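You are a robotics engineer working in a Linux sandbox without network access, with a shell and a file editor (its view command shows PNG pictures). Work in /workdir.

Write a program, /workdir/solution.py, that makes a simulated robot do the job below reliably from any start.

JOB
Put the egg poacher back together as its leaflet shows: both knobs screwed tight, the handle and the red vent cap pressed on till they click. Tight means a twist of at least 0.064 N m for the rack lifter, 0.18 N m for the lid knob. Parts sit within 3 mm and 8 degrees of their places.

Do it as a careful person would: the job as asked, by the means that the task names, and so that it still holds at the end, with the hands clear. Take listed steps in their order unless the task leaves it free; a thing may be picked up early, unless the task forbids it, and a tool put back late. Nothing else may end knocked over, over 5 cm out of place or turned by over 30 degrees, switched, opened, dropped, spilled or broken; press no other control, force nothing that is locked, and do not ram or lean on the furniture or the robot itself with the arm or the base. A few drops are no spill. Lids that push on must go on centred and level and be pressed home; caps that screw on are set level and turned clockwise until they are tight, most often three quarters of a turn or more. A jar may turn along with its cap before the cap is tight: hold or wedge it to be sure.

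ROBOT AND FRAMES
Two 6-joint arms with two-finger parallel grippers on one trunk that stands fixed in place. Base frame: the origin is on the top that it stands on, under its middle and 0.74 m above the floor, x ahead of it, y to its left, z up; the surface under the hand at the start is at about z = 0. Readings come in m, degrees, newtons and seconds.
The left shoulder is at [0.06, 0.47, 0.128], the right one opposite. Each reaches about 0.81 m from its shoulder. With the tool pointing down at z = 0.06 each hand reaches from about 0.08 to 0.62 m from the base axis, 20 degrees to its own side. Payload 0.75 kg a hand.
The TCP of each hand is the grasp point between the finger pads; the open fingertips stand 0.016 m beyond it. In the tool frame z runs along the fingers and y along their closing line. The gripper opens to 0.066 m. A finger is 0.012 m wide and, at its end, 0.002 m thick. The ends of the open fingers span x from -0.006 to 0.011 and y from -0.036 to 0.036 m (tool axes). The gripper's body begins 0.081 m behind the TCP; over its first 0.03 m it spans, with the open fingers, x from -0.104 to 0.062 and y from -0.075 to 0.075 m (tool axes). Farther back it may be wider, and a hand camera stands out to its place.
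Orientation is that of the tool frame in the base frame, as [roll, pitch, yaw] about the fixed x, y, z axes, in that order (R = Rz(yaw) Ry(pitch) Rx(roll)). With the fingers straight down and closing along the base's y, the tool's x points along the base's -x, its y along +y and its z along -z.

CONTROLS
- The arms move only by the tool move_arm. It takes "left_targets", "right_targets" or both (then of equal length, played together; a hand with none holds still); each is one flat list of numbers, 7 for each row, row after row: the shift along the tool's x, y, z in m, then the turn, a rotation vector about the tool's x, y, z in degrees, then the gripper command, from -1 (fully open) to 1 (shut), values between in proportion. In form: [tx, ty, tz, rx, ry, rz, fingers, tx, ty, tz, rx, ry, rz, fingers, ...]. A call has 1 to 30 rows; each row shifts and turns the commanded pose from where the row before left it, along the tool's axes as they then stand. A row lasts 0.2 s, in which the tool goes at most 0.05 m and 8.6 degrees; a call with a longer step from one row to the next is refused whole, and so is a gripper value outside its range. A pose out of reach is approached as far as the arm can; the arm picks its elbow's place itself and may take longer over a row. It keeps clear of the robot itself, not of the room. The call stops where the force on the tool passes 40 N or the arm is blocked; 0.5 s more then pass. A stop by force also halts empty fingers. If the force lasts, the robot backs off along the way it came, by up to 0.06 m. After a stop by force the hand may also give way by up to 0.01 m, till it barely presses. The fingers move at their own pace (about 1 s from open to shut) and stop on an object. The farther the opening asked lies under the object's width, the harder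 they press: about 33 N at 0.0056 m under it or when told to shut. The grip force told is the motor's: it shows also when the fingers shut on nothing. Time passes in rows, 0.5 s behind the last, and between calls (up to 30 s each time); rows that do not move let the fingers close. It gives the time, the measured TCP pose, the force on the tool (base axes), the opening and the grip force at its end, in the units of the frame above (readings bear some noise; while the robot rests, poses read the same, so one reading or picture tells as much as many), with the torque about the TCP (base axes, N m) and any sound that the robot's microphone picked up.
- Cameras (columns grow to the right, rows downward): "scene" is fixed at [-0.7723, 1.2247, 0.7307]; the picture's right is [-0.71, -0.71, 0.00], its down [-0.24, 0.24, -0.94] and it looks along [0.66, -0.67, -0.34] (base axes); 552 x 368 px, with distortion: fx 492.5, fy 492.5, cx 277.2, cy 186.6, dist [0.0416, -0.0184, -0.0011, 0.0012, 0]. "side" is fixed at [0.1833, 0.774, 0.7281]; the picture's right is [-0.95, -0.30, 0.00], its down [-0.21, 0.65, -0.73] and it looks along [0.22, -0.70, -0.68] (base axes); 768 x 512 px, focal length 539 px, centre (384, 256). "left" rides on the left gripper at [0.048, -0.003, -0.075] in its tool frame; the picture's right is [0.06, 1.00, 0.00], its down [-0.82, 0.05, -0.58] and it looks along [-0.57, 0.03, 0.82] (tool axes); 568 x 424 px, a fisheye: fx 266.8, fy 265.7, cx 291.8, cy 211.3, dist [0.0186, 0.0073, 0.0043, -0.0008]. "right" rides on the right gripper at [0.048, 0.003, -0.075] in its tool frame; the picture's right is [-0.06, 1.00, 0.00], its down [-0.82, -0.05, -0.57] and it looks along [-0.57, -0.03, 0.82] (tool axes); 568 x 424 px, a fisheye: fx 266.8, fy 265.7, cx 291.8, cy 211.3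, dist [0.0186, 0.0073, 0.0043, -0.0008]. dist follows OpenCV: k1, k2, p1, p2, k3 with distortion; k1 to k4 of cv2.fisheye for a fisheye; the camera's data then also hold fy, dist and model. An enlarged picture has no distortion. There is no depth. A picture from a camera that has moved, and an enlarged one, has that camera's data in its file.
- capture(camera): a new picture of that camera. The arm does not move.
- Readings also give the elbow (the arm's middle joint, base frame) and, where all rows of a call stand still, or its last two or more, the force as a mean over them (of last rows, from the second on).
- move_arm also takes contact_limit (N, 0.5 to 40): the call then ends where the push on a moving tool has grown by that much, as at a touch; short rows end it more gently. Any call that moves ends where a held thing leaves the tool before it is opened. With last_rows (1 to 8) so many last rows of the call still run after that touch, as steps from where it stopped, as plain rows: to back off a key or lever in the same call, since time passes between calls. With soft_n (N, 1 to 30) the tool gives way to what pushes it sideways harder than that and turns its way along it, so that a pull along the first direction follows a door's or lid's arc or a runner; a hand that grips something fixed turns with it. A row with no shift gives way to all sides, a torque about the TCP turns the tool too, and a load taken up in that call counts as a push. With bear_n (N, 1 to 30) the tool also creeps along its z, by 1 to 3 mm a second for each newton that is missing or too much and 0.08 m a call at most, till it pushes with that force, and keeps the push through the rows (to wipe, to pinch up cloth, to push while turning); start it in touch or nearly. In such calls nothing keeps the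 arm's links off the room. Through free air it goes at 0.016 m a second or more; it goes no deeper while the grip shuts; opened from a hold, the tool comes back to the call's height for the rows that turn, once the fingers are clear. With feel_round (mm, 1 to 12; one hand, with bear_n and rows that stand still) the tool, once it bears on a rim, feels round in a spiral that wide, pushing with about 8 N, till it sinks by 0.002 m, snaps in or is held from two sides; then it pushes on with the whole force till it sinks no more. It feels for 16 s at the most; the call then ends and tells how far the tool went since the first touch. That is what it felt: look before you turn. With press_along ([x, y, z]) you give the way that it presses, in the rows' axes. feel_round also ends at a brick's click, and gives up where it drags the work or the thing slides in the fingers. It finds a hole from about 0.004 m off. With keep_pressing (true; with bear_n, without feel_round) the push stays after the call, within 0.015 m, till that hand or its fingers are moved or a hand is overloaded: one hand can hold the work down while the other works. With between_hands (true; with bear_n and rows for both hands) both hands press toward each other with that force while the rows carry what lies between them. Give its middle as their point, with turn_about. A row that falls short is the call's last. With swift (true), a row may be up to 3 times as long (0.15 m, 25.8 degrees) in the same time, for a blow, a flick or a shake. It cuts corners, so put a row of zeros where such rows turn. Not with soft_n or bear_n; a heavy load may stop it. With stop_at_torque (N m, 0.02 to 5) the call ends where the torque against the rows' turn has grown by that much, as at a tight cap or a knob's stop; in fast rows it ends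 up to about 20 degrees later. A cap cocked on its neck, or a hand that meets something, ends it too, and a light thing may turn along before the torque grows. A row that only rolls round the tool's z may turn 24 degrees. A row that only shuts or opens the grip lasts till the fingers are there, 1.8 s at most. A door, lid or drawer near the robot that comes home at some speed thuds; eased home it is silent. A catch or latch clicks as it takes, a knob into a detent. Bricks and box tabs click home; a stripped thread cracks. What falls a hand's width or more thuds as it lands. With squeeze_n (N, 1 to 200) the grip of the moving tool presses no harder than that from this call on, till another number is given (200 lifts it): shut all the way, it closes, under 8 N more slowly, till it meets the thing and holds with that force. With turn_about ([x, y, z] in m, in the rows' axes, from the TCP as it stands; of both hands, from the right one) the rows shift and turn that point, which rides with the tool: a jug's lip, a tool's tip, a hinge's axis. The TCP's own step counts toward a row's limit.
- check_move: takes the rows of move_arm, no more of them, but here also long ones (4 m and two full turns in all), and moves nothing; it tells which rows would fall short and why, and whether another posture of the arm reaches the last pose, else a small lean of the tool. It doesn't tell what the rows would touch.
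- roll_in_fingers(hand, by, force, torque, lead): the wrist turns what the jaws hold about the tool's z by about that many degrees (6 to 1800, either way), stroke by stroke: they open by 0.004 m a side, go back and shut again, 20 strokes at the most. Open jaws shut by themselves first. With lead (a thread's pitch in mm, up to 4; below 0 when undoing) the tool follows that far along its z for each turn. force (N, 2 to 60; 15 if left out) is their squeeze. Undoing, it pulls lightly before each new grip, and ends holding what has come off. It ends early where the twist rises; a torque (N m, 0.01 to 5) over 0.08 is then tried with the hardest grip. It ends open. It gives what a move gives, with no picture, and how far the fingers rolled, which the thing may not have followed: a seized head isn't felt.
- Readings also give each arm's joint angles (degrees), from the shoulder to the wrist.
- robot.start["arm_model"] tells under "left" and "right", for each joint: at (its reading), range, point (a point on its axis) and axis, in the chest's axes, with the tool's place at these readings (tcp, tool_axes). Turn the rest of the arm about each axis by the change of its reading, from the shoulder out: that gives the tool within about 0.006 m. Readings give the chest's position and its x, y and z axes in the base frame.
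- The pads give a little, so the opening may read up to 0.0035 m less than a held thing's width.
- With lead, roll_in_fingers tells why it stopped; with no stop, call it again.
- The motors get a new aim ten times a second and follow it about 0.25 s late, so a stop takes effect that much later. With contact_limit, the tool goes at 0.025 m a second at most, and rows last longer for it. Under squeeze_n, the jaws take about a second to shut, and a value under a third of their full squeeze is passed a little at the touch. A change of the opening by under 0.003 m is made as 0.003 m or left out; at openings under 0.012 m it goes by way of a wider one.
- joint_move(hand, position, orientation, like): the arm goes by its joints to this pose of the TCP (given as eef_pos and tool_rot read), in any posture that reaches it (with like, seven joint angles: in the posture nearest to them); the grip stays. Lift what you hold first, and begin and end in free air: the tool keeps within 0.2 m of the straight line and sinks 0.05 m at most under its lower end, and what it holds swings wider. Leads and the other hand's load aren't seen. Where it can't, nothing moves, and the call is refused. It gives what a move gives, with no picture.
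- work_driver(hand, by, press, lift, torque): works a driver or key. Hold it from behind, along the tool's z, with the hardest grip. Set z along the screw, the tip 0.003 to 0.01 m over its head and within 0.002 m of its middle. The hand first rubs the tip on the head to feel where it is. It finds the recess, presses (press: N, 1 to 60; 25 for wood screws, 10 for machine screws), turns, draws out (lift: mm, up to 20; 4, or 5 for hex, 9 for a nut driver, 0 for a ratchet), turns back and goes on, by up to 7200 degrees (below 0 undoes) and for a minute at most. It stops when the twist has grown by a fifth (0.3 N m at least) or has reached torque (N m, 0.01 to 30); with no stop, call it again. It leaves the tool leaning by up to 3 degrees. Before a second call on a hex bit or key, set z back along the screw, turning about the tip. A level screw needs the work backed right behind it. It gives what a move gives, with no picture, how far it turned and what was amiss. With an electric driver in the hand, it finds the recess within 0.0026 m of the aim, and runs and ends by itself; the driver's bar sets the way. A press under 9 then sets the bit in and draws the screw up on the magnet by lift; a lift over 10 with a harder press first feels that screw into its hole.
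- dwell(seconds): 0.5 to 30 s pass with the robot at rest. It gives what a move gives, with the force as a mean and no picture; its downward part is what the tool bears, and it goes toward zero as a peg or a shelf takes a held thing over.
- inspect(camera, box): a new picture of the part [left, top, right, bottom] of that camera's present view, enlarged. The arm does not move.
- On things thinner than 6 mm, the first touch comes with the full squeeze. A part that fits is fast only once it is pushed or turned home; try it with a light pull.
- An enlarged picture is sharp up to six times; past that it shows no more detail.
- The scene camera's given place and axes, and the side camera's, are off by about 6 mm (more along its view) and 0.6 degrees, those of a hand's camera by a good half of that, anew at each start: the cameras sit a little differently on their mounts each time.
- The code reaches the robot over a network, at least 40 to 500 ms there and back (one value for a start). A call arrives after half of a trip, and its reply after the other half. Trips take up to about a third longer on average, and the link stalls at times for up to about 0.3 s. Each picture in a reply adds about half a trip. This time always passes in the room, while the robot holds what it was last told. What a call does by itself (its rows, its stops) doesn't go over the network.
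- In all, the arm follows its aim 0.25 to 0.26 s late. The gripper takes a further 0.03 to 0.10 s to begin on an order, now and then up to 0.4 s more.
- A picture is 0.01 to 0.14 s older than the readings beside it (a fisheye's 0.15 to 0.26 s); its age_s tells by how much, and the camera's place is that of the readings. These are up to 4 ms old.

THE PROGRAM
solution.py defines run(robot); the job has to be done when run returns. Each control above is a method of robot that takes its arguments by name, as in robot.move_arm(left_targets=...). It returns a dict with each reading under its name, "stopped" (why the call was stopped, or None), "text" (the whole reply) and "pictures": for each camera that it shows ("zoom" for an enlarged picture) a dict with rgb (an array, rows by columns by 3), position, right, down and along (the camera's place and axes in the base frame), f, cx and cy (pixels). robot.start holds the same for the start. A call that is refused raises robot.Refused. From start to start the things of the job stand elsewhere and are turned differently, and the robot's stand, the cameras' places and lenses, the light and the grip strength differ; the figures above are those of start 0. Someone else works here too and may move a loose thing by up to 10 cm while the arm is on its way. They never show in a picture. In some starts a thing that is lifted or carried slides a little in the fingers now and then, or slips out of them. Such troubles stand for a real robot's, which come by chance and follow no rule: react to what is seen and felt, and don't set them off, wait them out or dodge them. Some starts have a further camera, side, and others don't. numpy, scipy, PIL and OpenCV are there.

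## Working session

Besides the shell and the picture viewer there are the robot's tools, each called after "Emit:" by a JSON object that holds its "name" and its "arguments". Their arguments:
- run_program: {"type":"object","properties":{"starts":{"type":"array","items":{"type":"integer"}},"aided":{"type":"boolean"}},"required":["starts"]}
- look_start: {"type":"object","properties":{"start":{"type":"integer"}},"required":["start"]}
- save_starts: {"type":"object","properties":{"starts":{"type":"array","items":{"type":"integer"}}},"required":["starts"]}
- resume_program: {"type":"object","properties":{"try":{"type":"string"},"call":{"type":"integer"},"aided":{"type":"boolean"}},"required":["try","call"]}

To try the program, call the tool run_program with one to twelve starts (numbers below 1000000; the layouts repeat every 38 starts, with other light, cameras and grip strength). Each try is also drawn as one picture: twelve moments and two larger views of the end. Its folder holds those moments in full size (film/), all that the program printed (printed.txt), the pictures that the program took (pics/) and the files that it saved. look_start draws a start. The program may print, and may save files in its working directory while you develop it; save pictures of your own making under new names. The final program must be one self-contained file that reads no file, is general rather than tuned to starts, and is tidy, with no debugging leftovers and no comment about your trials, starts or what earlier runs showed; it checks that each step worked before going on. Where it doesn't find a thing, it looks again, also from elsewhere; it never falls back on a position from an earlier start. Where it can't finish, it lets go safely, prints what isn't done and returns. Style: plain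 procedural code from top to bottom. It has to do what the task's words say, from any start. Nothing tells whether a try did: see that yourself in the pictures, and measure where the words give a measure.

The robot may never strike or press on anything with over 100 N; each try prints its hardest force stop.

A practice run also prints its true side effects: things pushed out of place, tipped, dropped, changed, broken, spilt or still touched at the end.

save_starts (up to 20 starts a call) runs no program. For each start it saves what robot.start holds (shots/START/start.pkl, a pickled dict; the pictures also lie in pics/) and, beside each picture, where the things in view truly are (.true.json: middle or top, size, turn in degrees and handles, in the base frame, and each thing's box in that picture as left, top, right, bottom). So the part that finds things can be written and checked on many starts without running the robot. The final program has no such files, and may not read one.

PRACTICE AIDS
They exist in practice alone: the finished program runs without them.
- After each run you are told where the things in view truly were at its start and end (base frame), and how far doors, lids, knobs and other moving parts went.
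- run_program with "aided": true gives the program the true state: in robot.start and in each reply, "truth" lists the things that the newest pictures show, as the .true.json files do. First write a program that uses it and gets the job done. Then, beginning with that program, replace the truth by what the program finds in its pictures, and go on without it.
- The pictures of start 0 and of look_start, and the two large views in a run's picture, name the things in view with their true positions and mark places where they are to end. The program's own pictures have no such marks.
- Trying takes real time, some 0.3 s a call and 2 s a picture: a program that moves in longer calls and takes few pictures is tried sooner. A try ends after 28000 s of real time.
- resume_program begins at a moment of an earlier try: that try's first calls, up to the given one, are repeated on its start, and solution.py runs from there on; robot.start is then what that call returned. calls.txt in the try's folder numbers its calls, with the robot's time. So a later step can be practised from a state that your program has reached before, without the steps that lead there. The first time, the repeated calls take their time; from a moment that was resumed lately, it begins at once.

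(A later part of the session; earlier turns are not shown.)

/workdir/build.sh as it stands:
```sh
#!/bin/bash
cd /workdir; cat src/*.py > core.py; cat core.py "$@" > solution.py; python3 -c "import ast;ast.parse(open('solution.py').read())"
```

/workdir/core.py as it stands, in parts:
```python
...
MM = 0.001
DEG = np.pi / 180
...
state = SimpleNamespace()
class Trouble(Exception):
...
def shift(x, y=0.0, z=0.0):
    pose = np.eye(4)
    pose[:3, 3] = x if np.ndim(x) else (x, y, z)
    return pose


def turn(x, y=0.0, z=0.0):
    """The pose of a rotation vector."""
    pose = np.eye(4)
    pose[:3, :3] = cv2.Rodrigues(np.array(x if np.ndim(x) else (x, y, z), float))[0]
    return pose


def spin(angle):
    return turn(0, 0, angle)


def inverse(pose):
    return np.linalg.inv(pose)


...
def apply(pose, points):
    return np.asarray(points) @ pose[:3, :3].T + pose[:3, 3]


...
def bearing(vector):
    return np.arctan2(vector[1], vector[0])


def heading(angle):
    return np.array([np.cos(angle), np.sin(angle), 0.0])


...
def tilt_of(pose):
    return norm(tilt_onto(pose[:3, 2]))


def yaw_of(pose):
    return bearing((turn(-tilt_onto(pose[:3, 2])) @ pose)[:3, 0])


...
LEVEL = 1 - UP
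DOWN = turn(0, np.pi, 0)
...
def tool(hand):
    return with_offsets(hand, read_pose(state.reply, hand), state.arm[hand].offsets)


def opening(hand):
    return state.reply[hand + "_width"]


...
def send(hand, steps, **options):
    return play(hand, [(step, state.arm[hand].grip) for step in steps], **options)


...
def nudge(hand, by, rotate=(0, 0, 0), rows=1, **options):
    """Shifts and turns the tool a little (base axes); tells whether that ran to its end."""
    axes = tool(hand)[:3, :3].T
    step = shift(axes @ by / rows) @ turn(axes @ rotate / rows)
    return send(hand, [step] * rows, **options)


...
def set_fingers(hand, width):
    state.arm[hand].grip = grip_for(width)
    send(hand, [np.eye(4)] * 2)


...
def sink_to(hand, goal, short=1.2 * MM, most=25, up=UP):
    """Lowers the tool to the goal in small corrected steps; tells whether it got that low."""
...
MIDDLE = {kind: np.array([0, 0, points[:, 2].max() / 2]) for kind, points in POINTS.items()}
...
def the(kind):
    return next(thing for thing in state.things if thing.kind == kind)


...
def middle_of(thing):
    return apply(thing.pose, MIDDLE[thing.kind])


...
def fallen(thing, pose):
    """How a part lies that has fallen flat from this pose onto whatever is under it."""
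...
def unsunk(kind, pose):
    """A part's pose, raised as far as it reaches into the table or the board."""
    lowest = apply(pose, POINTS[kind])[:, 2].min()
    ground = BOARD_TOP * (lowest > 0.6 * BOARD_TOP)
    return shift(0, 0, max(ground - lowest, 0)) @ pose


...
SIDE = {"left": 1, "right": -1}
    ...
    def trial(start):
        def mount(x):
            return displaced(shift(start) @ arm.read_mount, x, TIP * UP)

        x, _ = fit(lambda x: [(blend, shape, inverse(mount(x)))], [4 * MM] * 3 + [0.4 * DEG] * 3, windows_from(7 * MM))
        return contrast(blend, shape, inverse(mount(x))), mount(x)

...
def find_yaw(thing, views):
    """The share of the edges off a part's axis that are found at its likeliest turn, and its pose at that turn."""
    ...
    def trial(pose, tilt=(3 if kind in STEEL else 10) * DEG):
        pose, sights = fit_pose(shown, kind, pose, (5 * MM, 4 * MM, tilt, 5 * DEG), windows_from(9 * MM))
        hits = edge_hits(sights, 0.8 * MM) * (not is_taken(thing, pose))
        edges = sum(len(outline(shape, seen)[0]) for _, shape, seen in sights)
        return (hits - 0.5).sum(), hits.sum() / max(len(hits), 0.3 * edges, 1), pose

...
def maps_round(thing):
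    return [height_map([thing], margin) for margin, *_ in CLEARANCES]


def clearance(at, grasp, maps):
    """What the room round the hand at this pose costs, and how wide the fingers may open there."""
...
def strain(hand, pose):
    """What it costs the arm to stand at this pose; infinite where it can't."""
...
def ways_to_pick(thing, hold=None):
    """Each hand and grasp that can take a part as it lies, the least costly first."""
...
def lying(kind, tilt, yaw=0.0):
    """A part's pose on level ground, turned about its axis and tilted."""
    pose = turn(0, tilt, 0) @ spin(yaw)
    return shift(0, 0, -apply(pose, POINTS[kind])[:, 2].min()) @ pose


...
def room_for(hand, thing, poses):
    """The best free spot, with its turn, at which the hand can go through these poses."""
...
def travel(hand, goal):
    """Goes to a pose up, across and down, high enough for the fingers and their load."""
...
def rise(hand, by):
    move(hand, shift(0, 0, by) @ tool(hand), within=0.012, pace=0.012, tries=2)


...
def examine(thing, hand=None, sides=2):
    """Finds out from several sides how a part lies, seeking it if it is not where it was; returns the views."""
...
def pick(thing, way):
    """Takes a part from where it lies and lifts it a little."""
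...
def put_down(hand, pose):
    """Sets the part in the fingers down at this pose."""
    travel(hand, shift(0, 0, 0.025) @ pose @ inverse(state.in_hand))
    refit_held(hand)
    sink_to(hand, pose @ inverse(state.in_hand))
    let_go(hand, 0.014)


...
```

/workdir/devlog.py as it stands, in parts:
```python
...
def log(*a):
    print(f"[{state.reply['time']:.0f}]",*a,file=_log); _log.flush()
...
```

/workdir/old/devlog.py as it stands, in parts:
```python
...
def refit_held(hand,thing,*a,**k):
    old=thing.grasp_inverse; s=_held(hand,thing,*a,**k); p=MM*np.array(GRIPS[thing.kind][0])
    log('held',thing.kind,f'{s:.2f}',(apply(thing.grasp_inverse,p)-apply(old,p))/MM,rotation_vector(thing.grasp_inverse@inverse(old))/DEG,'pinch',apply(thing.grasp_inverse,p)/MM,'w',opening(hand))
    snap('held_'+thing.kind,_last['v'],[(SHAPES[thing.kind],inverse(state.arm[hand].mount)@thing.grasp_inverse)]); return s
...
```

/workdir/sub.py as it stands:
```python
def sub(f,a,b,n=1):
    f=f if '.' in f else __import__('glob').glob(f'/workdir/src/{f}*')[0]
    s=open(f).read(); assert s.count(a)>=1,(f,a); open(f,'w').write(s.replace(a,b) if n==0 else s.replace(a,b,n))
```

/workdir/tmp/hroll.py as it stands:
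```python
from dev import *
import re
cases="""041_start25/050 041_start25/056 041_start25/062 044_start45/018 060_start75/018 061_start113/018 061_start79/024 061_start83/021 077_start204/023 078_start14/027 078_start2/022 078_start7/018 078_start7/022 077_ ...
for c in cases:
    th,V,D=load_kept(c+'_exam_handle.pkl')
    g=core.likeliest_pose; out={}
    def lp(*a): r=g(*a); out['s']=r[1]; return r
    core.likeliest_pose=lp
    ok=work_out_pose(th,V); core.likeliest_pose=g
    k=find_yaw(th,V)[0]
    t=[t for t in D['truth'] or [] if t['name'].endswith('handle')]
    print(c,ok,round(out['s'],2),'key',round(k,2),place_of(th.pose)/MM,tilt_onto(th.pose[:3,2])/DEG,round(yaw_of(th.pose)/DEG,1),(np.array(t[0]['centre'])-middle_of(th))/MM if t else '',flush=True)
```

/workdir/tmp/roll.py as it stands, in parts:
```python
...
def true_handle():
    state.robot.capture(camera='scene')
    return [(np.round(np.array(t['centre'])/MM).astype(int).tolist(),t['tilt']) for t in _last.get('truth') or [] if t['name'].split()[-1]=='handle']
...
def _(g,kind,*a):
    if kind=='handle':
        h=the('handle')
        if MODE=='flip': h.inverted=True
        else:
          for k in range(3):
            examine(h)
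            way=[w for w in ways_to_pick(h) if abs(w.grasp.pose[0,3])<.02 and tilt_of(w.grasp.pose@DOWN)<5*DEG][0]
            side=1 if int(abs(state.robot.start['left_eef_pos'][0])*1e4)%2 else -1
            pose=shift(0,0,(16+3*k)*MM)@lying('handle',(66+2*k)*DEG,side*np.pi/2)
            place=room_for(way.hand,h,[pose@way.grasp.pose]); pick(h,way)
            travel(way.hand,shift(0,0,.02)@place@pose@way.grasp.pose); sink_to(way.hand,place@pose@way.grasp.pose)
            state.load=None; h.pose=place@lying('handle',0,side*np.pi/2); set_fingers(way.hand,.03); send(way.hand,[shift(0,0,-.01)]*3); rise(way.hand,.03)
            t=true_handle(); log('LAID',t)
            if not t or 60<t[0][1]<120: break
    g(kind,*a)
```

```bash
cd /workdir && ./py - <<'EOF'
from sub import sub
sub('45','''    _, upright_share, upright = trial(shift(apply(pose, middle)) @ spin(yaw_of(pose)) @ shift(-middle), 0.1 * DEG)
    if tilt_of(pose) < 35 * DEG and upright_share > 0.85 * share:
        return upright, upright_share
    # The handle's outline hardly shows how it is rolled; where its length is level, it is taken to lie flat.
    return upright if kind == "handle" and abs(pose[2, 0]) < 0.05 else pose, share
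''','''    centre = shift(apply(pose, middle))
    if tilt_of(pose) < 35 * DEG:
        _, upright_share, upright = trial(centre @ spin(yaw_of(pose)) @ shift(-middle), 0.1 * DEG)
        if upright_share > 0.85 * share:
            return upright, upright_share
    if kind == "handle":
        # Its outline hardly shows a roll about its length, so it is taken to have none.
        unrolled = spin(bearing(pose[:3, 0])) @ turn(0, -np.arcsin(pose[2, 0]), 0)
        pose = trial(centre @ unrolled @ shift(-middle), 0.1 * DEG)[2]
    return pose, share
''')
EOF
./build.sh && sed -i 's#^cases="""#cases="""079_start14/063 079_start14/070 034_start20/396 034_start20/426 #' tmp/hroll.py && ./py tmp/hroll.py
python3 - <<'EOF'
s=open('/workdir/tmp/roll.py').read()
old=s[s.index("          for k in range(3):\n"):s.index("    g(kind,*a)")]
new='''          for k in range(3):
            examine(h)
            way=[w for w in ways_to_pick(h) if abs(w.grasp.pose[0,3])<.02 and tilt_of(w.grasp.pose@DOWN)<5*DEG][0]
            goals=[state.board@shift(-.175-.003-.0015*k,y,.017)@spin(a) for y in (-.2,-.24,-.28) for a in (np.pi/2,-np.pi/2)]
            goal=min(goals,key=lambda p:strain(way.hand,p@way.grasp.pose)+clearance(p@way.grasp.pose,way.grasp,maps_round(h))[0])
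            pick(h,way); travel(way.hand,shift(0,0,.025)@goal@inverse(state.in_hand)); refit_held(way.hand)
            sink_to(way.hand,goal@inverse(state.in_hand)); state.load=None; set_fingers(way.hand,.06); rise(way.hand,.05)
            h.pose=shift(-.007,0,-.014)@goal
            t=true_handle(); log('LAID',t)
            if t and 70<t[0][1]<110:
                examine(h); rolled=spin(yaw_of(h.pose))@turn(np.pi/2,0,0)
                h.pose=unsunk('handle',shift(middle_of(h))@rolled@shift(-MIDDLE['handle']))
                ways=ways_to_pick(h,"handle's edge"); log('EDGE WAYS',len(ways))
                if ways:
                    w=ways[0]; pose=lying('handle',np.pi/2,np.pi/2); pose=pose if pose[2,1]>0 else lying('handle',np.pi/2,-np.pi/2)
                    place=room_for(w.hand,h,[pose@w.grasp.pose]); pick(h,w); put_down(w.hand,place@pose); h.on_side=False
                    h.pose=shift(middle_of(h)*LEVEL+[0,0,.012])@spin(bearing(h.pose[:3,0])); log('SET ON SIDE',true_handle())
                break
'''
open('/workdir/tmp/roll.py','w').write(s.replace(old,new))
EOF
./build.sh devlog.py tmp/roll.py && echo ok
```

```text
079_start14/063 True 0.83 key 0.88 [ 371.67 -199.66   41.72] [6.83 0.11 0.  ] -89.1 [ 5.31 -1.29  0.54]
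079_start14/070 True 0.85 key 0.92 [ 371.44 -198.56   40.63] [7.05 0.12 0.  ] -88.9 [ 5.55 -2.36  1.63]
034_start20/396 False 0.45 key 0.53 [ 372.58 -204.64   40.55] [16.58  9.34  0.  ] -92.8 [-6.98 -1.87 -4.87]
034_start20/426 False 0.44 key 0.52 [ 372.83 -204.     40.26] [16.69  9.9   0.  ] -92.0 [-8.33 -2.49 -4.56]
041_start25/050 True 0.7 key 0.93 [ 453.85 -355.35   12.63] [-0.05  0.04  0.  ] -132.9 [ 2.14 -2.65 -0.43]
041_start25/056 True 0.76 key 0.94 [ 451.69 -354.28   12.18] [-0.05  0.04  0.  ] -132.9 [ 2.31 -2.73  0.02]
041_start25/062 True 0.78 key 0.94 [ 449.73 -353.63   12.25] [-0.06  0.05  0.  ] -132.8 [ 2.27 -2.38 -0.05]
044_start45/018 True 0.91 key 0.97 [ 468.17 -246.34   14.97] [-0.42 -0.4   0.  ] -44.0 [ 3.89 -3.72 -2.77]
060_start75/018 True 0.8 key 0.89 [ 442.7  -317.47   12.35] [-0.17  0.18  0.  ] -137.4 [ 7.27 -2.56 -0.15]
061_start113/018 True 0.88 key 0.96 [ 442.76 -317.21   12.72] [-0.08  0.09  0.  ] -137.4 [ 7.23 -2.8  -0.52]
061_start79/024 True 0.79 key 0.93 [ 481.46 -288.34   13.33] [-0.07  0.02  0.  ] 87.3 [ 2.54 -0.67 -1.13]
061_start83/021 True 0.9 key 0.95 [ 468.26 -247.33   14.32] [-0.36 -0.35  0.  ] -44.1 [ 3.8  -2.72 -2.12]
077_start204/023 True 0.88 key 0.91 [ 465.34 -336.75   12.08] [0.06 0.03 0.  ] -73.7 [ 4.66 -2.24  0.12]
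078_start14/027 True 0.9 key 0.85 [ 259.88 -210.8    12.02] [ 0.   -0.02  0.  ] -165.2 [ 5.12 -0.2   0.18]
078_start2/022 True 0.88 key 0.83 [ 271.98 -226.78   12.34] [ 0.03 -0.1   0.  ] -165.6 [ 2.04  1.78 -0.14]
078_start7/018 True 0.88 key 0.89 [ 467.81 -246.89   14.44] [-0.39 -0.38  0.  ] -44.1 [ 4.25 -3.17 -2.24]
078_start7/022 True 0.81 key 0.92 [ 445.72 -315.21   14.02] [ 0.09 -0.04  0.  ] -120.6 [ 4.29 -2.78 -1.82]
077_start204/046 True 0.81 key 0.87 [ 377.71 -197.68   42.24] [6.21 0.41 0.  ] -86.3 [ 6.23 -1.37  1.01]
077_start1/040 True 0.94 key 0.93 [ 387.6  -197.05   43.12] [6.42 0.88 0.  ] -82.3 [-4.73 -4.97  0.14]
077_start5/052 True 0.88 key 0.99 [ 380.12 -202.52   44.81] [7.44 0.43 0.  ] -86.9 [-6.19 -5.34 -2.53]
ok
```

Emit:
{"name": "run_program", "arguments": {"starts": [7,14], "aided": true}}

```text
start 7: the program ran to its end; ended at 867 s after 578 calls; force stops 0; side effects: none; picture: runs/080_start7/film.png
truly, at the start (base frame, m): poacher pan middle [0.405, -0.001, 0.041], turned -90.0 degrees; poacher rack middle [0.275, -0.25, 0.022], turned -90.0 degrees; poaching cup middle [0.15, 0.346, 0.022], turned 11.0 degrees; poaching cup middle [0.235, 0.213, 0.034], turned -125.0 degrees; poaching cup middle [0.235, 0.111, 0.034], turned -65.0 degrees; poaching cup middle [0.122, -0.028, 0.022], turned -25.0 degrees; poacher lid middle [0.41, 0.25, 0.032], turned -90.0 degrees; finger guard middle [0.109, 0.148, 0.004], turned 57.0 degrees; rack lifter middle [0.416, -0.158, 0.024], turned -136.0 degrees; lid knob middle [0.49, -0.13, 0.027], turned -90.0 degrees; vent cap middle [0.271, 0.384, 0.02], turned -3.0 degrees; poacher handle middle [0.472, -0.25, 0.021], turned -44.0 degrees; poacher board middle [0.35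, 0.015, 0.006], turned -90.0 degrees; grease filter leaflet middle [0.644, -0.205, 0.133], turned -90.0 degrees; egg poacher leaflet middle [0.644, 0.235, 0.133], turned -90.0 degrees
truly, at the end (base frame, m): poacher pan middle [0.36, -0.02, 0.041], turned -85.0 degrees; poacher rack middle [0.358, -0.004, 0.05], turned -85.0 degrees; poaching cup middle [0.15, 0.346, 0.022], turned 11.0 degrees; poaching cup middle [0.235, 0.213, 0.034], turned -125.0 degrees; poaching cup middle [0.235, 0.111, 0.034], turned -65.0 degrees; poaching cup middle [0.122, -0.028, 0.022], turned -25.0 degrees; poacher lid middle [0.41, 0.25, 0.032], turned -90.0 degrees; finger guard middle [0.109, 0.148, 0.004], turned 57.0 degrees; rack lifter middle [0.416, -0.158, 0.024], turned -136.0 degrees; lid knob middle [0.49, -0.13, 0.027], turned -90.0 degrees; vent cap middle [0.271, 0.384, 0.02], turned -3.0 degrees; poacher handle middle [0.373, -0.183, 0.057], turned -86.0 degrees; egg poacher leaflet middle [0.644, 0.235, 0.133], turned -90.0 degrees; grease filter leaflet middle [0.644, -0.205, 0.133], turned -90.0 degrees
fitting the handle: the handle is no longer where it was
fitting the handle: the fingers did not close on the handle
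fitting the handle: the handle did not click
The egg poacher is put together.

start 14: the program ran to its end; ended at 601 s after 454 calls; force stops 0; side effects: none; picture: runs/080_start14/film.png
truly, at the start (base frame, m): poacher pan middle [0.405, -0.001, 0.041], turned -90.0 degrees; poacher rack middle [0.275, -0.25, 0.022], turned -90.0 degrees; poaching cup middle [0.156, 0.319, 0.028], turned -65.0 degrees; poaching cup middle [0.235, 0.213, 0.034], turned -125.0 degrees; poaching cup middle [0.122, 0.087, 0.022], turned 65.0 degrees; poaching cup middle [0.235, 0.009, 0.034], turned -100.0 degrees; poacher lid middle [0.425, 0.336, 0.032], turned 179.0 degrees; finger guard middle [0.088, -0.043, 0.004], turned -65.0 degrees; rack lifter middle [0.199, -0.131, 0.024], turned -171.0 degrees; lid knob middle [0.41, -0.182, 0.027], turned 108.0 degrees; vent cap middle [0.282, 0.468, 0.008], turned -31.0 degrees; poacher handle middle [0.47, -0.339, 0.021], turned -74.0 degrees; poacher board middle [0.35, 0.015, 0.006], turned -90.0 degrees; grease filter leaflet middle [0.644, -0.205, 0.133], turned -90.0 degrees; egg poacher leaflet middle [0.644, 0.235, 0.133], turned -90.0 degrees
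truly, at the end (base frame, m): poacher pan middle [0.381, -0.037, 0.041], turned -91.0 degrees; poacher rack middle [0.381, -0.022, 0.05], turned -91.0 degrees; poaching cup middle [0.155, 0.319, 0.028], turned -65.0 degrees; poaching cup middle [0.235, 0.213, 0.034], turned -125.0 degrees; poaching cup middle [0.122, 0.087, 0.022], turned 65.0 degrees; poaching cup middle [0.235, 0.009, 0.034], turned -100.0 degrees; poacher lid middle [0.425, 0.336, 0.032], turned 179.0 degrees; finger guard middle [0.088, -0.043, 0.004], turned -65.0 degrees; rack lifter middle [0.199, -0.131, 0.024], turned -171.0 degrees; lid knob middle [0.46, -0.183, 0.027], turned 92.0 degrees; vent cap middle [0.282, 0.468, 0.008], turned -31.0 degrees; poacher handle middle [0.445, -0.355, 0.024], turned -121.0 degrees; egg poacher leaflet middle [0.644, 0.235, 0.133], turned -90.0 degrees; grease filter leaflet middle [0.644, -0.205, 0.133], turned -90.0 degrees; poacher board middle [0.35, 0.015, 0.006], turned -90.0 degrees
fitting the handle: the fingers did not close on the handle
fitting the handle: the handle is no longer where it was
fitting the handle: the handle can't be taken as it lies
fitting the handle: the handle is no longer where it was
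fitting the handle: the handle can't be taken as it lies
Stopped: fitting the handle could not be done. Not done: the handle.
```

```bash
cd /workdir; for s in 7 14; do echo "=== $s"; sed -n '/STEP 2/,$p' runs/080_start$s/log.txt | grep -E "LAID|EDGE|SIDE|ROLL|ROOM|TROUBLE|PICK h|MAKE|held h|exam handle|refit handle|snap|pop|thud|sink False|stopped" | cut -c1-180; done
```

```text
=== 7
[267] #18 exam handle True 0.89 key 0.88 [-0.9  1.   2.2] -> [ 467.9 -246.7   14.3] tilt[-0.5 -0.5] yaw-44.0 true[ 4 -3 -2] t0
[267] PICK handle right cost 0.9 w0.024 [ 465.2 -244.1   34.2] tilt[-0.5 -0.5] yaw136.0v => [ 465.2 -244.1   34.2] tilt[-0.5 -0.5] yaw136.0v
[280] #19 refit handle 0.87 [-1.1 -0.7  0.1] -> [ 466.7 -247.3   14.4] tilt[-0.4 -0.3] yaw-44.1
[297] #20 held handle 0.74 [-0.7  0.  -0.7] [-0.4  0.2  0.1] w 0.0231 true[ 7 -4 -2] t0
[306] #21 held handle 0.88 [-0.2  0.  -0.3] [-0.2 -0.  -0. ] w 0.0231 true[5 1 2] t1
[316] LAID [([157, -182, 12], 90)]
[330] #23 exam handle True 0.66 key 0.27 [-8.1  0.   0.1] -> [ 153.3 -182.4    3.1] tilt[0. 0.] yaw-89.6 true[4 0 0] t90
[330] EDGE WAYS 2
[330] ROOM right [ 260. -300.   12.] tilt[0. 0.] yaw135.0 [0.0] [ 42.3   6.2 123.    0.   50.8  -2.7] [ 42.3   6.2 123.    0.   50.8  -2.7]
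[330] PICK handle right cost 0.0 w0.0176 [ 153.3 -178.9   30.9] tilt[0. 0.] yaw90.4v => [ 153.3 -178.9   30.9] tilt[0. 0.] yaw90.4v
[336] #24 refit handle 0.94 [-1.  -0.4 -4. ] -> [ 161.1 -182.7    8. ] tilt[  0.4 -89.9] yaw-89.8
[355] #25 held handle 0.96 [-0.2 -0.  -1.3] [ 0.1 -0.6  0.1] w 0.0171 true[5 0 4] t90
[362] #26 held handle 1.00 [ 0.9  0.  -1. ] [ 0.2  0.1 -0. ] w 0.0171 true[ 6 -1  1] t90
[375] SET ON SIDE [([259, -295, 24], 90)]
[388] #28 exam handle True 0.79 key 0.19 [2.1 1.3 4.1] -> [ 255.1 -293.1   16.1] tilt[ 0.2 -0.2] yaw44.9 true[ 4 -2 -1] t90
[388] MAKE WAY handle 1
[388] PICK handle right cost 0.0 w0.024 [ 278.8 -269.6   36.3] tilt[ 0.2 -0.2] yaw44.9v => [ 261.8 -151.    32. ] tilt[0. 0.] yaw60.0v
[395] #29 refit handle 0.48 [ 0.7 -2.8 -0. ] -> [ 255.8 -296.    16.1] tilt[ 0.2 -0.2] yaw44.8
[395] TROUBLE the handle is no longer where it was [ 278.3 -264.6   89.6] tilt[ 0.9 -0.1] yaw44.7v F[0.5, 1.9, 6.7] T[-0.31, 0.18, -0.01] w0.0539 
[435] #35 exam handle True 0.78 key 0.27 [-0.7  2.8 -0.1] -> [ 255.1 -293.1   16. ] tilt[ 0.1 -0.1] yaw44.8 true[ 4 -2 -1] t90
[435] MAKE WAY handle 1
[435] PICK handle right cost 0.0 w0.024 [ 278.8 -269.6   36.1] tilt[ 0.1 -0.1] yaw44.8v => [ 261.8 -151.    32. ] tilt[0. 0.] yaw60.0v
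[442] #36 refit handle 0.49 [ 0.7 -2.5 -0.2] -> [ 255.8 -295.6   15.8] tilt[ 0.1 -0.1] yaw44.8
[456] TROUBLE the fingers did not close on the handle [ 278.7 -272.6   35.7] tilt[-0.3 -0.2] yaw44.8v F[-3.3, -2.3, 5.1] T[0.11, -0.17, 0.05] w0.0171 
[494] #42 exam handle True 0.79 key 0.19 [-0.2 -0.1 -0.3] -> [ 255.6 -295.7   15.6] tilt[ 0.2 -0.2] yaw43.9 true[ 3 -2  0] t90
[494] ROLL True [ 255.6 -295.7   15.6] tilt[ 0.2 -0.2] yaw43.9 [([259, -298, 24], 90)]
[494] ROOM right [ 425. -330.   12.] tilt[0. 0.] yaw60.0 [0.1] [ 43.3  24.6 115.2 -68.2  49.   35. ] [ 43.3  24.6 115.2 -68.2  49.   35. ]
[494] PICK handle right cost 0.0 w0.0176 [ 258.1 -293.3   43.4] tilt[0. 0.] yaw43.9v => [ 258.1 -293.3   43.4] tilt[0. 0.] yaw43.9v
[502] #43 refit handle 0.94 [-2.2 -1.  -2.2] -> [ 247.2 -290.4   22.2] tilt[-64.9 -62.3] yaw-136.4v
[520] #44 held handle 1.00 [ 0.1  0.  -1.5] [ 0.1 -0.6  0.1] w 0.0171 true[6 0 1] t90
[546] ROLLED [196.   41.2 174.4] tilt[-0.2 -0.1] yaw-14.8v F[-5.3, -22.2, -8.5] T[0.35, 0.01, 0.05] w0.0661  [([429, -332, 21], 180)]
[560] #48 exam handle True 0.84 key 0.93 [-1.3  2.6  1.9] -> [ 423.7 -327.4   13.9] tilt[ 0.1 -0. ] yaw-118.9 true[ 5 -5 -2] t180
[560] PICK handle right cost 0.4 w0.024 [ 453.  -274.4   33.9] tilt[ 0.1 -0. ] yaw61.1v => [ 359.7 -122.1   69.5] tilt[ 0.  -0.5] yaw94.1v
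[565] #49 refit handle 0.95 [-0.5 -1.2 -0.2] -> [ 423.2 -328.6   13.6] tilt[0.1 0. ] yaw-118.8
[586] #50 held handle 0.95 [ 0.7  0.1 -1.2] [ 0.1  0.1 -0.2] w 0.0234 true[ 7 -3 -3] t180
[593] #51 held handle 0.92 [0. 0. 0.] [-0.  0. -0.] w 0.0234 true[ 6 -2 -1] t179
[608] #53 held handle 0.93 [ 0.1 -0.  -0.2] [ 0.1 -0.2  0. ] w 0.0234 true[ 6 -2 -1] t179
[652] TROUBLE the handle did not click [ 361.9 -117.4  107.4] tilt[-0.5  0.5] yaw93.9v F[-0.1, 0.3, -7.0] T[-0.06, -0.06, -0.02] w0.0123 
[688] #59 exam handle True 0.87 key 0.83 [ 5.1  3.9 -8.8] -> [ 369.6 -180.    40.4] tilt[7.2 0.7] yaw-84.8 true[ 4 -3  1] t172
[688] ROLL False [ 369.6 -180.    40.4] tilt[7.2 0.7] yaw-84.8 [([374, -184, 50], 172)]
[688] ROOM right [ 290. -330.   12.] tilt[0. 0.] yaw0.0 [0.0, 0.0, 0.0, 0.0, 0.0, 0.0, 0.0, 0.0] [ 19.3  34.2  88.7  21.2 122.1  19.1] [20.4 30.7 94.7  8.1 76.4 17. ]
[688] PICK handle right cost 6.0 w0.024 [ 375.6 -245.1   53.4] tilt[44.  4.] yaw95.2v => [ 375.6 -245.1   53.4] tilt[44.  4.] yaw95.2v
[700] #60 refit handle 0.69 [-2.1 -0.4 -0.3] -> [ 367.5 -180.5   40.2] tilt[6.8 0.6] yaw-84.6
[714] #61 held handle 0.45 [-0.2 -0.2 -0. ] [1.  2.2 1.9] w 0.0231 true[ 6 -3  9] t172
[732]   sink False [-1.1  0.6 -2. ] 11:4 5:4 2:7 2:11 2:16
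[753] ROLLED [194.   39.4 170.3] tilt[-0.6  0.3] yaw-14.9v F[4.2, 17.4, 6.9] T[-0.4, 0.04, -0.01] w0.0661  [([298, -338, 21], 0)]
[768] #65 exam handle True 0.66 key 0.89 [ 3.1 -6.1  1.6] -> [ 293.1 -336.1   13.6] tilt[ 0.  -0.1] yaw-0.1 true[ 5 -2 -1] t0
[768] PICK handle right cost 2.0 w0.024 [ 232.5 -336.1   33.6] tilt[ 0.  -0.1] yaw179.9v => [ 360.2 -120.7   70. ] tilt[-0.  -0.5] yaw94.4v
[782] #66 refit handle 0.94 [-1.  -0.8 -2.7] -> [ 292.1 -337.    10.9] tilt[-0.  -0.3] yaw0.0
[798] #67 held handle 0.93 [ 0.2 -0.  -1.4] [0.3 1.1 0.3] w 0.0234 true[ 6 -1  0] t0
[806] #68 held handle 0.91 [0. 0. 0.] [ 0. -0. -0.] w 0.0234 true[ 7 -1 -1] t2
[816] #70 held handle 0.88 [0. 0. 0.] [ 0. -0. -0.] w 0.0234 true[ 7 -2 -2] t1
   call 551 {'bear_n': 22} | heard: snap
=== 14
[187] MAKE WAY knob 0
[266] #23 exam handle True 0.87 key 0.84 [0.6 2.6 0.1] -> [ 465.4 -336.8   12. ] tilt[ 0. -0.] yaw-73.8 true[ 5 -2  0] t0
[266] PICK handle right cost 0.7 w0.024 [ 464.4 -333.5   32. ] tilt[ 0. -0.] yaw106.2v => [ 464.4 -333.5   32. ] tilt[ 0. -0.] yaw106.2v
[271] #24 refit handle 0.81 [-0.8  0.3 -1.1] -> [ 464.6 -336.5   10.9] tilt[0.1 0.1] yaw-73.7
[287] #25 held handle 0.75 [-0.7 -0.  -0.9] [-0.3  0.5 -0.2] w 0.0231 true[ 5 -3  0] t0
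[295] #26 held handle 0.77 [0. 0. 0.] [ 0. -0. -0.] w 0.0231 true[7 1 1] t1
[304] LAID [([155, -184, 12], 90)]
[316] #28 exam handle True 0.65 key 0.19 [-9.   0.4  0.8] -> [ 149.9 -184.7    3.8] tilt[0.2 0. ] yaw-89.4 true[ 5  1 -1] t90
[316] EDGE WAYS 2
[316] ROOM right [ 245. -285.   12.] tilt[0. 0.] yaw135.0 [0.0] [ 46.9   6.1 123.   -0.   50.8   1.9] [ 46.9   6.1 123.   -0.   50.8   1.9]
[316] PICK handle right cost 0.0 w0.0176 [ 149.8 -181.2   31.6] tilt[0. 0.] yaw90.6v => [ 149.8 -181.2   31.6] tilt[0. 0.] yaw90.6v
[323] #29 refit handle 0.99 [-1.6  1.5 -4.4] -> [ 157.1 -183.2    8.2] tilt[-0.9 90. ] yaw90.6v
[337] #30 held handle 1.00 [-2.4  0.1 -1.9] [ 0.   0.5 -0.1] w 0.017 true[ 7 -2  2] t90
[343] #31 held handle 1.00 [ 1.9 -0.1 -0.9] [ 0.1 -0.2  0. ] w 0.017 true[ 4 -2  1] t91
[353] SET ON SIDE [([240, -280, 24], 90)]
[363] #33 exam handle True 0.72 key 0.19 [-0.8 -1.7  3.6] -> [ 236.3 -281.    15.6] tilt[ 0.1 -0.1] yaw45.0 true[4 1 0] t90
[363] MAKE WAY handle 1
[363] PICK handle right cost 0.0 w0.024 [ 260.  -257.3   35.6] tilt[ 0.1 -0.1] yaw45.0v => [ 268.7 -216.3   32. ] tilt[0. 0.] yaw45.0v
[370] #34 refit handle 0.55 [-2.9  3.  -0.1] -> [ 233.4 -277.9   15.5] tilt[ 0.1 -0. ] yaw45.1
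[382] TROUBLE the fingers did not close on the handle [ 256.5 -255.3   32.9] tilt[-0.1 -0.2] yaw45.1v F[-1.7, -2.4, 3.2] T[0.16, -0.03, -0.04] w0.0172 
[414] #40 exam handle True 0.72 key 0.19 [ 1.6 -1.9  0. ] -> [ 235.1 -279.8   15.5] tilt[ 0.1 -0.1] yaw46.0 true[4 1 0] t90
[414] ROLL True [ 235.1 -279.8   15.5] tilt[ 0.1 -0.1] yaw46.0 [([239, -279, 24], 90)]
[414] ROOM right [ 425. -345.   12.] tilt[0. 0.] yaw60.0 [0.1] [ 41.3  23.2 117.5 -70.1  47.5  35.4] [ 41.3  23.2 117.5 -70.1  47.5  35.4]
[414] PICK handle right cost 0.0 w0.0176 [ 237.5 -277.3   43.3] tilt[0. 0.] yaw46.0v => [ 237.5 -277.3   43.3] tilt[0. 0.] yaw46.0v
[420] #41 refit handle 0.96 [-1.7 -0.3 -2.2] -> [ 227.  -274.    22.1] tilt[-62.3 -64.9] yaw-134.1v
[434] #42 held handle 1.00 [-1.6 -0.  -1.3] [ 0.  -0.2 -0. ] w 0.017 true[5 0 1] t90
[458] ROLLED [217.6  22.7 177.4] tilt[-0.2  0. ] yaw-15.0v F[-6.7, -20.6, -7.7] T[0.33, -0.19, -0.01] w0.0659  [([445, -355, 24], 90)]
[468] #46 exam handle True 0.61 key 0.2 [16.4 -6.8  2.5] -> [ 441.4 -351.8   14.5] tilt[ 0.1 -0.1] yaw60.0 true[ 4 -3  1] t90
[468] PICK handle right cost 1.7 w0.024 [ 411.1 -404.2   34.4] tilt[ 0.1 -0.1] yaw-120.0v => [ 370.7 -138.6   68.9] tilt[-0.1 -0.2] yaw89.0v
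[480] #47 refit handle 0.46 [ 0.1 -3.6 -0.4] -> [ 441.5 -355.4   14.1] tilt[ 0.1 -0.1] yaw60.1
[480] TROUBLE the handle is no longer where it was [ 413.5 -406.2   76.9] tilt[-0.2  1.2] yaw-119.9v F[11.2, 1.2, 0.2] T[-0.01, 0.36, 0.05] w0.054 
[516] #53 exam handle True 0.81 key 0.11 [ 2.6 -3.7 -8.2] -> [ 444.1 -359.1    5.9] tilt[ 0.5 -0.3] yaw60.5 true[1 4 9] t90
[516] MAKE WAY handle 1
[516] TROUBLE the handle can't be taken as it lies [ 403.4 -218.8  138.9] tilt[-0.3  0.3] yaw-74.9v F[-10.3, -7.1, -3.9] T[0.21, -0.25, -0.01] w0.0659 
[548] #59 exam handle True 0.63 key 0.09 [-2.2  4.4  7.8] -> [ 441.9 -354.7   13.7] tilt[-0.  0.] yaw59.7 true[3 0 1] t90
[548] PICK handle right cost 1.7 w0.024 [ 411.4 -406.9   33.8] tilt[-0.  0.] yaw-120.3v => [ 371.  -138.4   68.7] tilt[-0.1 -0.1] yaw89.1v
[555] #60 refit handle 0.46 [-0.3 -0.9  0.2] -> [ 441.6 -355.6   13.9] tilt[-0.1  0. ] yaw60.1
[555] TROUBLE the handle is no longer where it was [ 413.1 -404.1   86. ] tilt[ 0.2 -0.4] yaw-120.2v F[0.7, 1.1, 4.2] T[0.02, 0.35, 0.01] w0.054 
[591] #66 exam handle True 0.81 key 0.1 [ 2.3 -6.1 -9.1] -> [ 443.9 -361.6    4.8] tilt[ 0.6 -0.4] yaw-119.5 true[ 1  7 10] t90
[591] MAKE WAY handle 1
[591] TROUBLE the handle can't be taken as it lies [ 401.1 -217.9  139.1] tilt[-0.5  0.2] yaw-74.9v F[-10.1, -7.4, -2.9] T[0.13, -0.34, 0.04] w0.0659 
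```

```bash
cd /workdir && ./py - <<'EOF'
from sub import sub
sub('45','''        share, pose = find_yaw(thing, views)
        if share > 0.5 or kind != "pan":
''','''        share, pose = find_yaw(thing, views)
        thing.on_side = kind == "handle" and share < 0.45
        if share > 0.5 or kind != "pan":
''')
sub('25','''    Whether the handle lies on its side or upside down is found by touch.
''','''    The handle is on its side if its top shows no slot, and inverted if it does not click.
''')
sub('60','''    thing.on_side = thing.kind == "handle" and abs(opening(hand) - 0.017) < 3 * MM
''','')
sub('60','''        rolled = spin(yaw_of(thing.pose)) @ turn(np.pi / 2, 0, 0)
        thing.pose = unsunk("handle", shift(middle_of(thing)) @ rolled @ shift(-MIDDLE["handle"]))
''','''        thing.pose = fallen(thing, thing.pose) @ shift(0, 0.0088, 0.0118) @ turn(np.pi / 2, 0, 0)
''')
sub('60','''    thing.on_side = thing.inverted = False
''','''    thing.inverted = False
''')
sub('60','''    send(hand, [shift(0, 0, -0.01)] * 3)
    rise(hand, 0.03)
    examine(the("pan"), hand)
''','''    nudge(hand, -0.025 * heading(bearing(tool(hand)[:3, 2])), rows=5)
    rise(hand, 0.04)
    examine(the("pan"), hand)
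''')
sub('70','''        # The handle looks the same either way up, but clicks only one way.
''','''        # The handle looks the same either way up, but clicks only one way up.
''')
EOF
python3 - <<'EOF'
s=open('/workdir/tmp/roll.py').read()
s=s.replace('''examine(h); rolled=spin(yaw_of(h.pose))@turn(np.pi/2,0,0)
                h.pose=unsunk('handle',shift(middle_of(h))@rolled@shift(-MIDDLE['handle']))''','''examine(h); log('ON SIDE?',h.on_side); h.pose=fallen(h,h.pose)@shift(0,.0088,.0118)@turn(np.pi/2,0,0)''')
open('/workdir/tmp/roll.py','w').write(s)
EOF
./build.sh devlog.py tmp/roll.py && echo ok
```

```text
ok
```

Emit:
{"name": "run_program", "arguments": {"starts": [14,9,1,5], "aided": true}}

```text
start 14: the program ran to its end; ended at 765 s after 606 calls; force stops 0; side effects: none; picture: runs/081_start14/film.png
truly, at the start (base frame, m): poacher pan middle [0.405, -0.001, 0.041], turned -90.0 degrees; poacher rack middle [0.275, -0.25, 0.022], turned -90.0 degrees; poaching cup middle [0.156, 0.319, 0.028], turned -65.0 degrees; poaching cup middle [0.235, 0.213, 0.034], turned -125.0 degrees; poaching cup middle [0.122, 0.087, 0.022], turned 65.0 degrees; poaching cup middle [0.235, 0.009, 0.034], turned -100.0 degrees; poacher lid middle [0.425, 0.336, 0.032], turned 179.0 degrees; finger guard middle [0.088, -0.043, 0.004], turned -65.0 degrees; rack lifter middle [0.199, -0.131, 0.024], turned -171.0 degrees; lid knob middle [0.41, -0.182, 0.027], turned 108.0 degrees; vent cap middle [0.282, 0.468, 0.008], turned -31.0 degrees; poacher handle middle [0.47, -0.339, 0.021], turned -74.0 degrees; poacher board middle [0.35, 0.015, 0.006], turned -90.0 degrees; grease filter leaflet middle [0.644, -0.205, 0.133], turned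 -90.0 degrees; egg poacher leaflet middle [0.644, 0.235, 0.133], turned -90.0 degrees
truly, at the end (base frame, m): poacher pan middle [0.384, -0.046, 0.041], turned -97.0 degrees; poacher rack middle [0.388, -0.031, 0.05], turned -97.0 degrees; poaching cup middle [0.155, 0.319, 0.028], turned -65.0 degrees; poaching cup middle [0.235, 0.213, 0.034], turned -125.0 degrees; poaching cup middle [0.122, 0.087, 0.022], turned 65.0 degrees; poaching cup middle [0.235, 0.009, 0.034], turned -100.0 degrees; poacher lid middle [0.425, 0.336, 0.032], turned 180.0 degrees; finger guard middle [0.088, -0.043, 0.004], turned -65.0 degrees; rack lifter middle [0.199, -0.131, 0.024], turned -171.0 degrees; lid knob middle [0.462, -0.184, 0.027], turned 106.0 degrees; vent cap middle [0.282, 0.468, 0.008], turned -31.0 degrees; poacher handle middle [0.365, -0.208, 0.057], turned -97.0 degrees; egg poacher leaflet middle [0.644, 0.235, 0.133], turned -90.0 degrees; grease filter leaflet middle [0.644, -0.205, 0.133], turned -90.0 degrees; poacher board middle [0.35, 0.015, 0.006], turned -90.0 degrees
fitting the handle: the handle did not click
The egg poacher is put together.

start 9: the program ran to its end; ended at 794 s after 605 calls; force stops 0; side effects: none; picture: runs/081_start9/film.png
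truly, at the start (base frame, m): poacher pan middle [0.405, -0.051, 0.041], turned -90.0 degrees; poacher rack middle [0.275, -0.3, 0.022], turned -90.0 degrees; poaching cup middle [0.207, 0.311, 0.034], turned -25.0 degrees; poaching cup middle [0.235, 0.163, 0.034], turned -125.0 degrees; poaching cup middle [0.129, -0.006, 0.022], turned -78.0 degrees; poaching cup middle [0.235, -0.041, 0.034], turned -100.0 degrees; poacher lid middle [0.41, 0.2, 0.032], turned -90.0 degrees; finger guard middle [0.205, -0.13, 0.016], turned -90.0 degrees; rack lifter middle [0.11, -0.179, 0.012], turned 179.0 degrees; lid knob middle [0.424, -0.27, 0.027], turned 125.0 degrees; vent cap middle [0.287, 0.356, 0.02], turned -125.0 degrees; poacher handle middle [0.48, -0.311, 0.021], turned -90.0 degrees; poacher board middle [0.35, -0.035, 0.006], turned -90.0 degrees; egg poacher leaflet middle [0.644, 0.185, 0.133], turned -90.0 degrees; grease filter leaflet middle [0.644, -0.255, 0.133], turned -90.0 degrees
truly, at the end (base frame, m): poacher pan middle [0.397, -0.054, 0.041], turned -86.0 degrees; poacher rack middle [0.396, -0.039, 0.05], turned -86.0 degrees; poaching cup middle [0.207, 0.311, 0.034], turned -25.0 degrees; poaching cup middle [0.235, 0.163, 0.034], turned -125.0 degrees; poaching cup middle [0.129, -0.006, 0.022], turned -78.0 degrees; poaching cup middle [0.235, -0.041, 0.034], turned -100.0 degrees; poacher lid middle [0.41, 0.2, 0.032], turned -90.0 degrees; finger guard middle [0.205, -0.13, 0.016], turned -90.0 degrees; rack lifter middle [0.11, -0.179, 0.012], turned 179.0 degrees; lid knob middle [0.391, -0.361, 0.027], turned 109.0 degrees; vent cap middle [0.287, 0.356, 0.02], turned -125.0 degrees; poacher handle middle [0.409, -0.216,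 0.057], turned -86.0 degrees; grease filter leaflet middle [0.644, -0.255, 0.133], turned -90.0 degrees; egg poacher leaflet middle [0.644, 0.185, 0.133], turned -90.0 degrees; poacher board middle [0.35, -0.035, 0.006], turned -90.0 degrees
fitting the handle: the handle did not click
The egg poacher is put together.

start 1: the program ran to its end; ended at 656 s after 553 calls; force stops 0; side effects: none; picture: runs/081_start1/film.png
truly, at the start (base frame, m): poacher pan middle [0.405, -0.001, 0.041], turned -90.0 degrees; poacher rack middle [0.319, -0.306, 0.022], turned 155.0 degrees; poaching cup middle [0.244, 0.38, 0.034], turned -38.0 degrees; poaching cup middle [0.207, 0.231, 0.034], turned 0.0 degrees; poaching cup middle [0.235, 0.111, 0.034], turned -65.0 degrees; poaching cup middle [0.235, 0.009, 0.034], turned -100.0 degrees; poacher lid middle [0.41, 0.25, 0.032], turned -90.0 degrees; finger guard middle [0.115, -0.064, 0.004], turned -30.0 degrees; rack lifter middle [0.253, -0.137, 0.024], turned 27.0 degrees; lid knob middle [0.49, -0.13, 0.027], turned -90.0 degrees; vent cap middle [0.374, 0.422, 0.02], turned -92.0 degrees; poacher handle middle [0.48, -0.26, 0.021], turned -90.0 degrees; poacher board middle [0.35, 0.015, 0.006], turned -90.0 degrees; egg poacher leaflet middle [0.644, 0.235, 0.133], turned -90.0 degrees; grease filter leaflet middle [0.644, -0.205, 0.133], turned -90.0 degrees
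truly, at the end (base frame, m): poacher pan middle [0.369, -0.04, 0.041], turned -86.0 degrees; poacher rack middle [0.367, -0.024, 0.05], turned -176.0 degrees; poaching cup middle [0.244, 0.38, 0.034], turned -38.0 degrees; poaching cup middle [0.207, 0.231, 0.034], turned 0.0 degrees; poaching cup middle [0.235, 0.111, 0.034], turned -65.0 degrees; poaching cup middle [0.109, 0.13, 0.022], turned -141.0 degrees; poacher lid middle [0.41, 0.25, 0.032], turned -90.0 degrees; finger guard middle [0.115, -0.064, 0.004], turned -30.0 degrees; rack lifter middle [0.253, -0.137, 0.024], turned 27.0 degrees; lid knob middle [0.49, -0.13, 0.027], turned -90.0 degrees; vent cap middle [0.374, 0.422, 0.02], turned -92.0 degrees; poacher handle middle [0.379, -0.202, 0.057], turned -86.0 degrees; egg poacher leaflet middle [0.644, 0.235, 0.133], turned -90.0 degrees; grease filter leaflet middle [0.644, -0.205, 0.133], turned -90.0 degrees; poacher board middle [0.35, 0.015, 0.006], turned -90.0 degrees
fitting the handle: the handle did not click
The egg poacher is put together.

start 5: the program ran to its end; ended at 676 s after 506 calls; force stops 0; side effects: none; picture: runs/081_start5/film.png
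truly, at the start (base frame, m): poacher pan middle [0.405, -0.001, 0.041], turned -90.0 degrees; poacher rack middle [0.275, -0.25, 0.022], turned -90.0 degrees; poaching cup middle [0.214, 0.356, 0.034], turned 102.0 degrees; poaching cup middle [0.235, 0.213, 0.034], turned -125.0 degrees; poaching cup middle [0.235, 0.111, 0.034], turned -65.0 degrees; poaching cup middle [0.235, 0.009, 0.034], turned -100.0 degrees; poacher lid middle [0.41, 0.25, 0.032], turned -90.0 degrees; finger guard middle [0.118, 0.011, 0.004], turned 19.0 degrees; rack lifter middle [0.265, -0.11, 0.024], turned -90.0 degrees; lid knob middle [0.416, -0.296, 0.027], turned 112.0 degrees; vent cap middle [0.429, 0.373, 0.02], turned 33.0 degrees; poacher handle middle [0.495, -0.263, 0.021], turned 104.0 degrees; poacher board middle [0.35, 0.015, 0.006], turned -90.0 degrees; egg poacher leaflet middle [0.641, 0.272, 0.133], turned -89.0 degrees; grease filter leaflet middle [0.644, -0.205, 0.133], turned -90.0 degrees
truly, at the end (base frame, m): poacher pan middle [0.374, -0.043, 0.041], turned -91.0 degrees; poacher rack middle [0.374, -0.028, 0.05], turned -90.0 degrees; poaching cup middle [0.214, 0.356, 0.034], turned 102.0 degrees; poaching cup middle [0.235, 0.213, 0.034], turned -125.0 degrees; poaching cup middle [0.235, 0.111, 0.034], turned -65.0 degrees; poaching cup middle [0.235, 0.009, 0.034], turned -100.0 degrees; poacher lid middle [0.41, 0.25, 0.032], turned -90.0 degrees; finger guard middle [0.118, 0.011, 0.004], turned 19.0 degrees; rack lifter middle [0.265, -0.11, 0.024], turned -90.0 degrees; lid knob middle [0.416, -0.296, 0.027], turned 112.0 degrees; vent cap middle [0.429, 0.373, 0.02], turned 33.0 degrees; poacher handle middle [0.372, -0.206, 0.057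], turned -91.0 degrees; egg poacher leaflet middle [0.641, 0.272, 0.133], turned -89.0 degrees; grease filter leaflet middle [0.644, -0.205, 0.133], turned -90.0 degrees; poacher board middle [0.35, 0.015, 0.006], turned -90.0 degrees
fitting the handle: the handle did not click
The egg poacher is put together.
```

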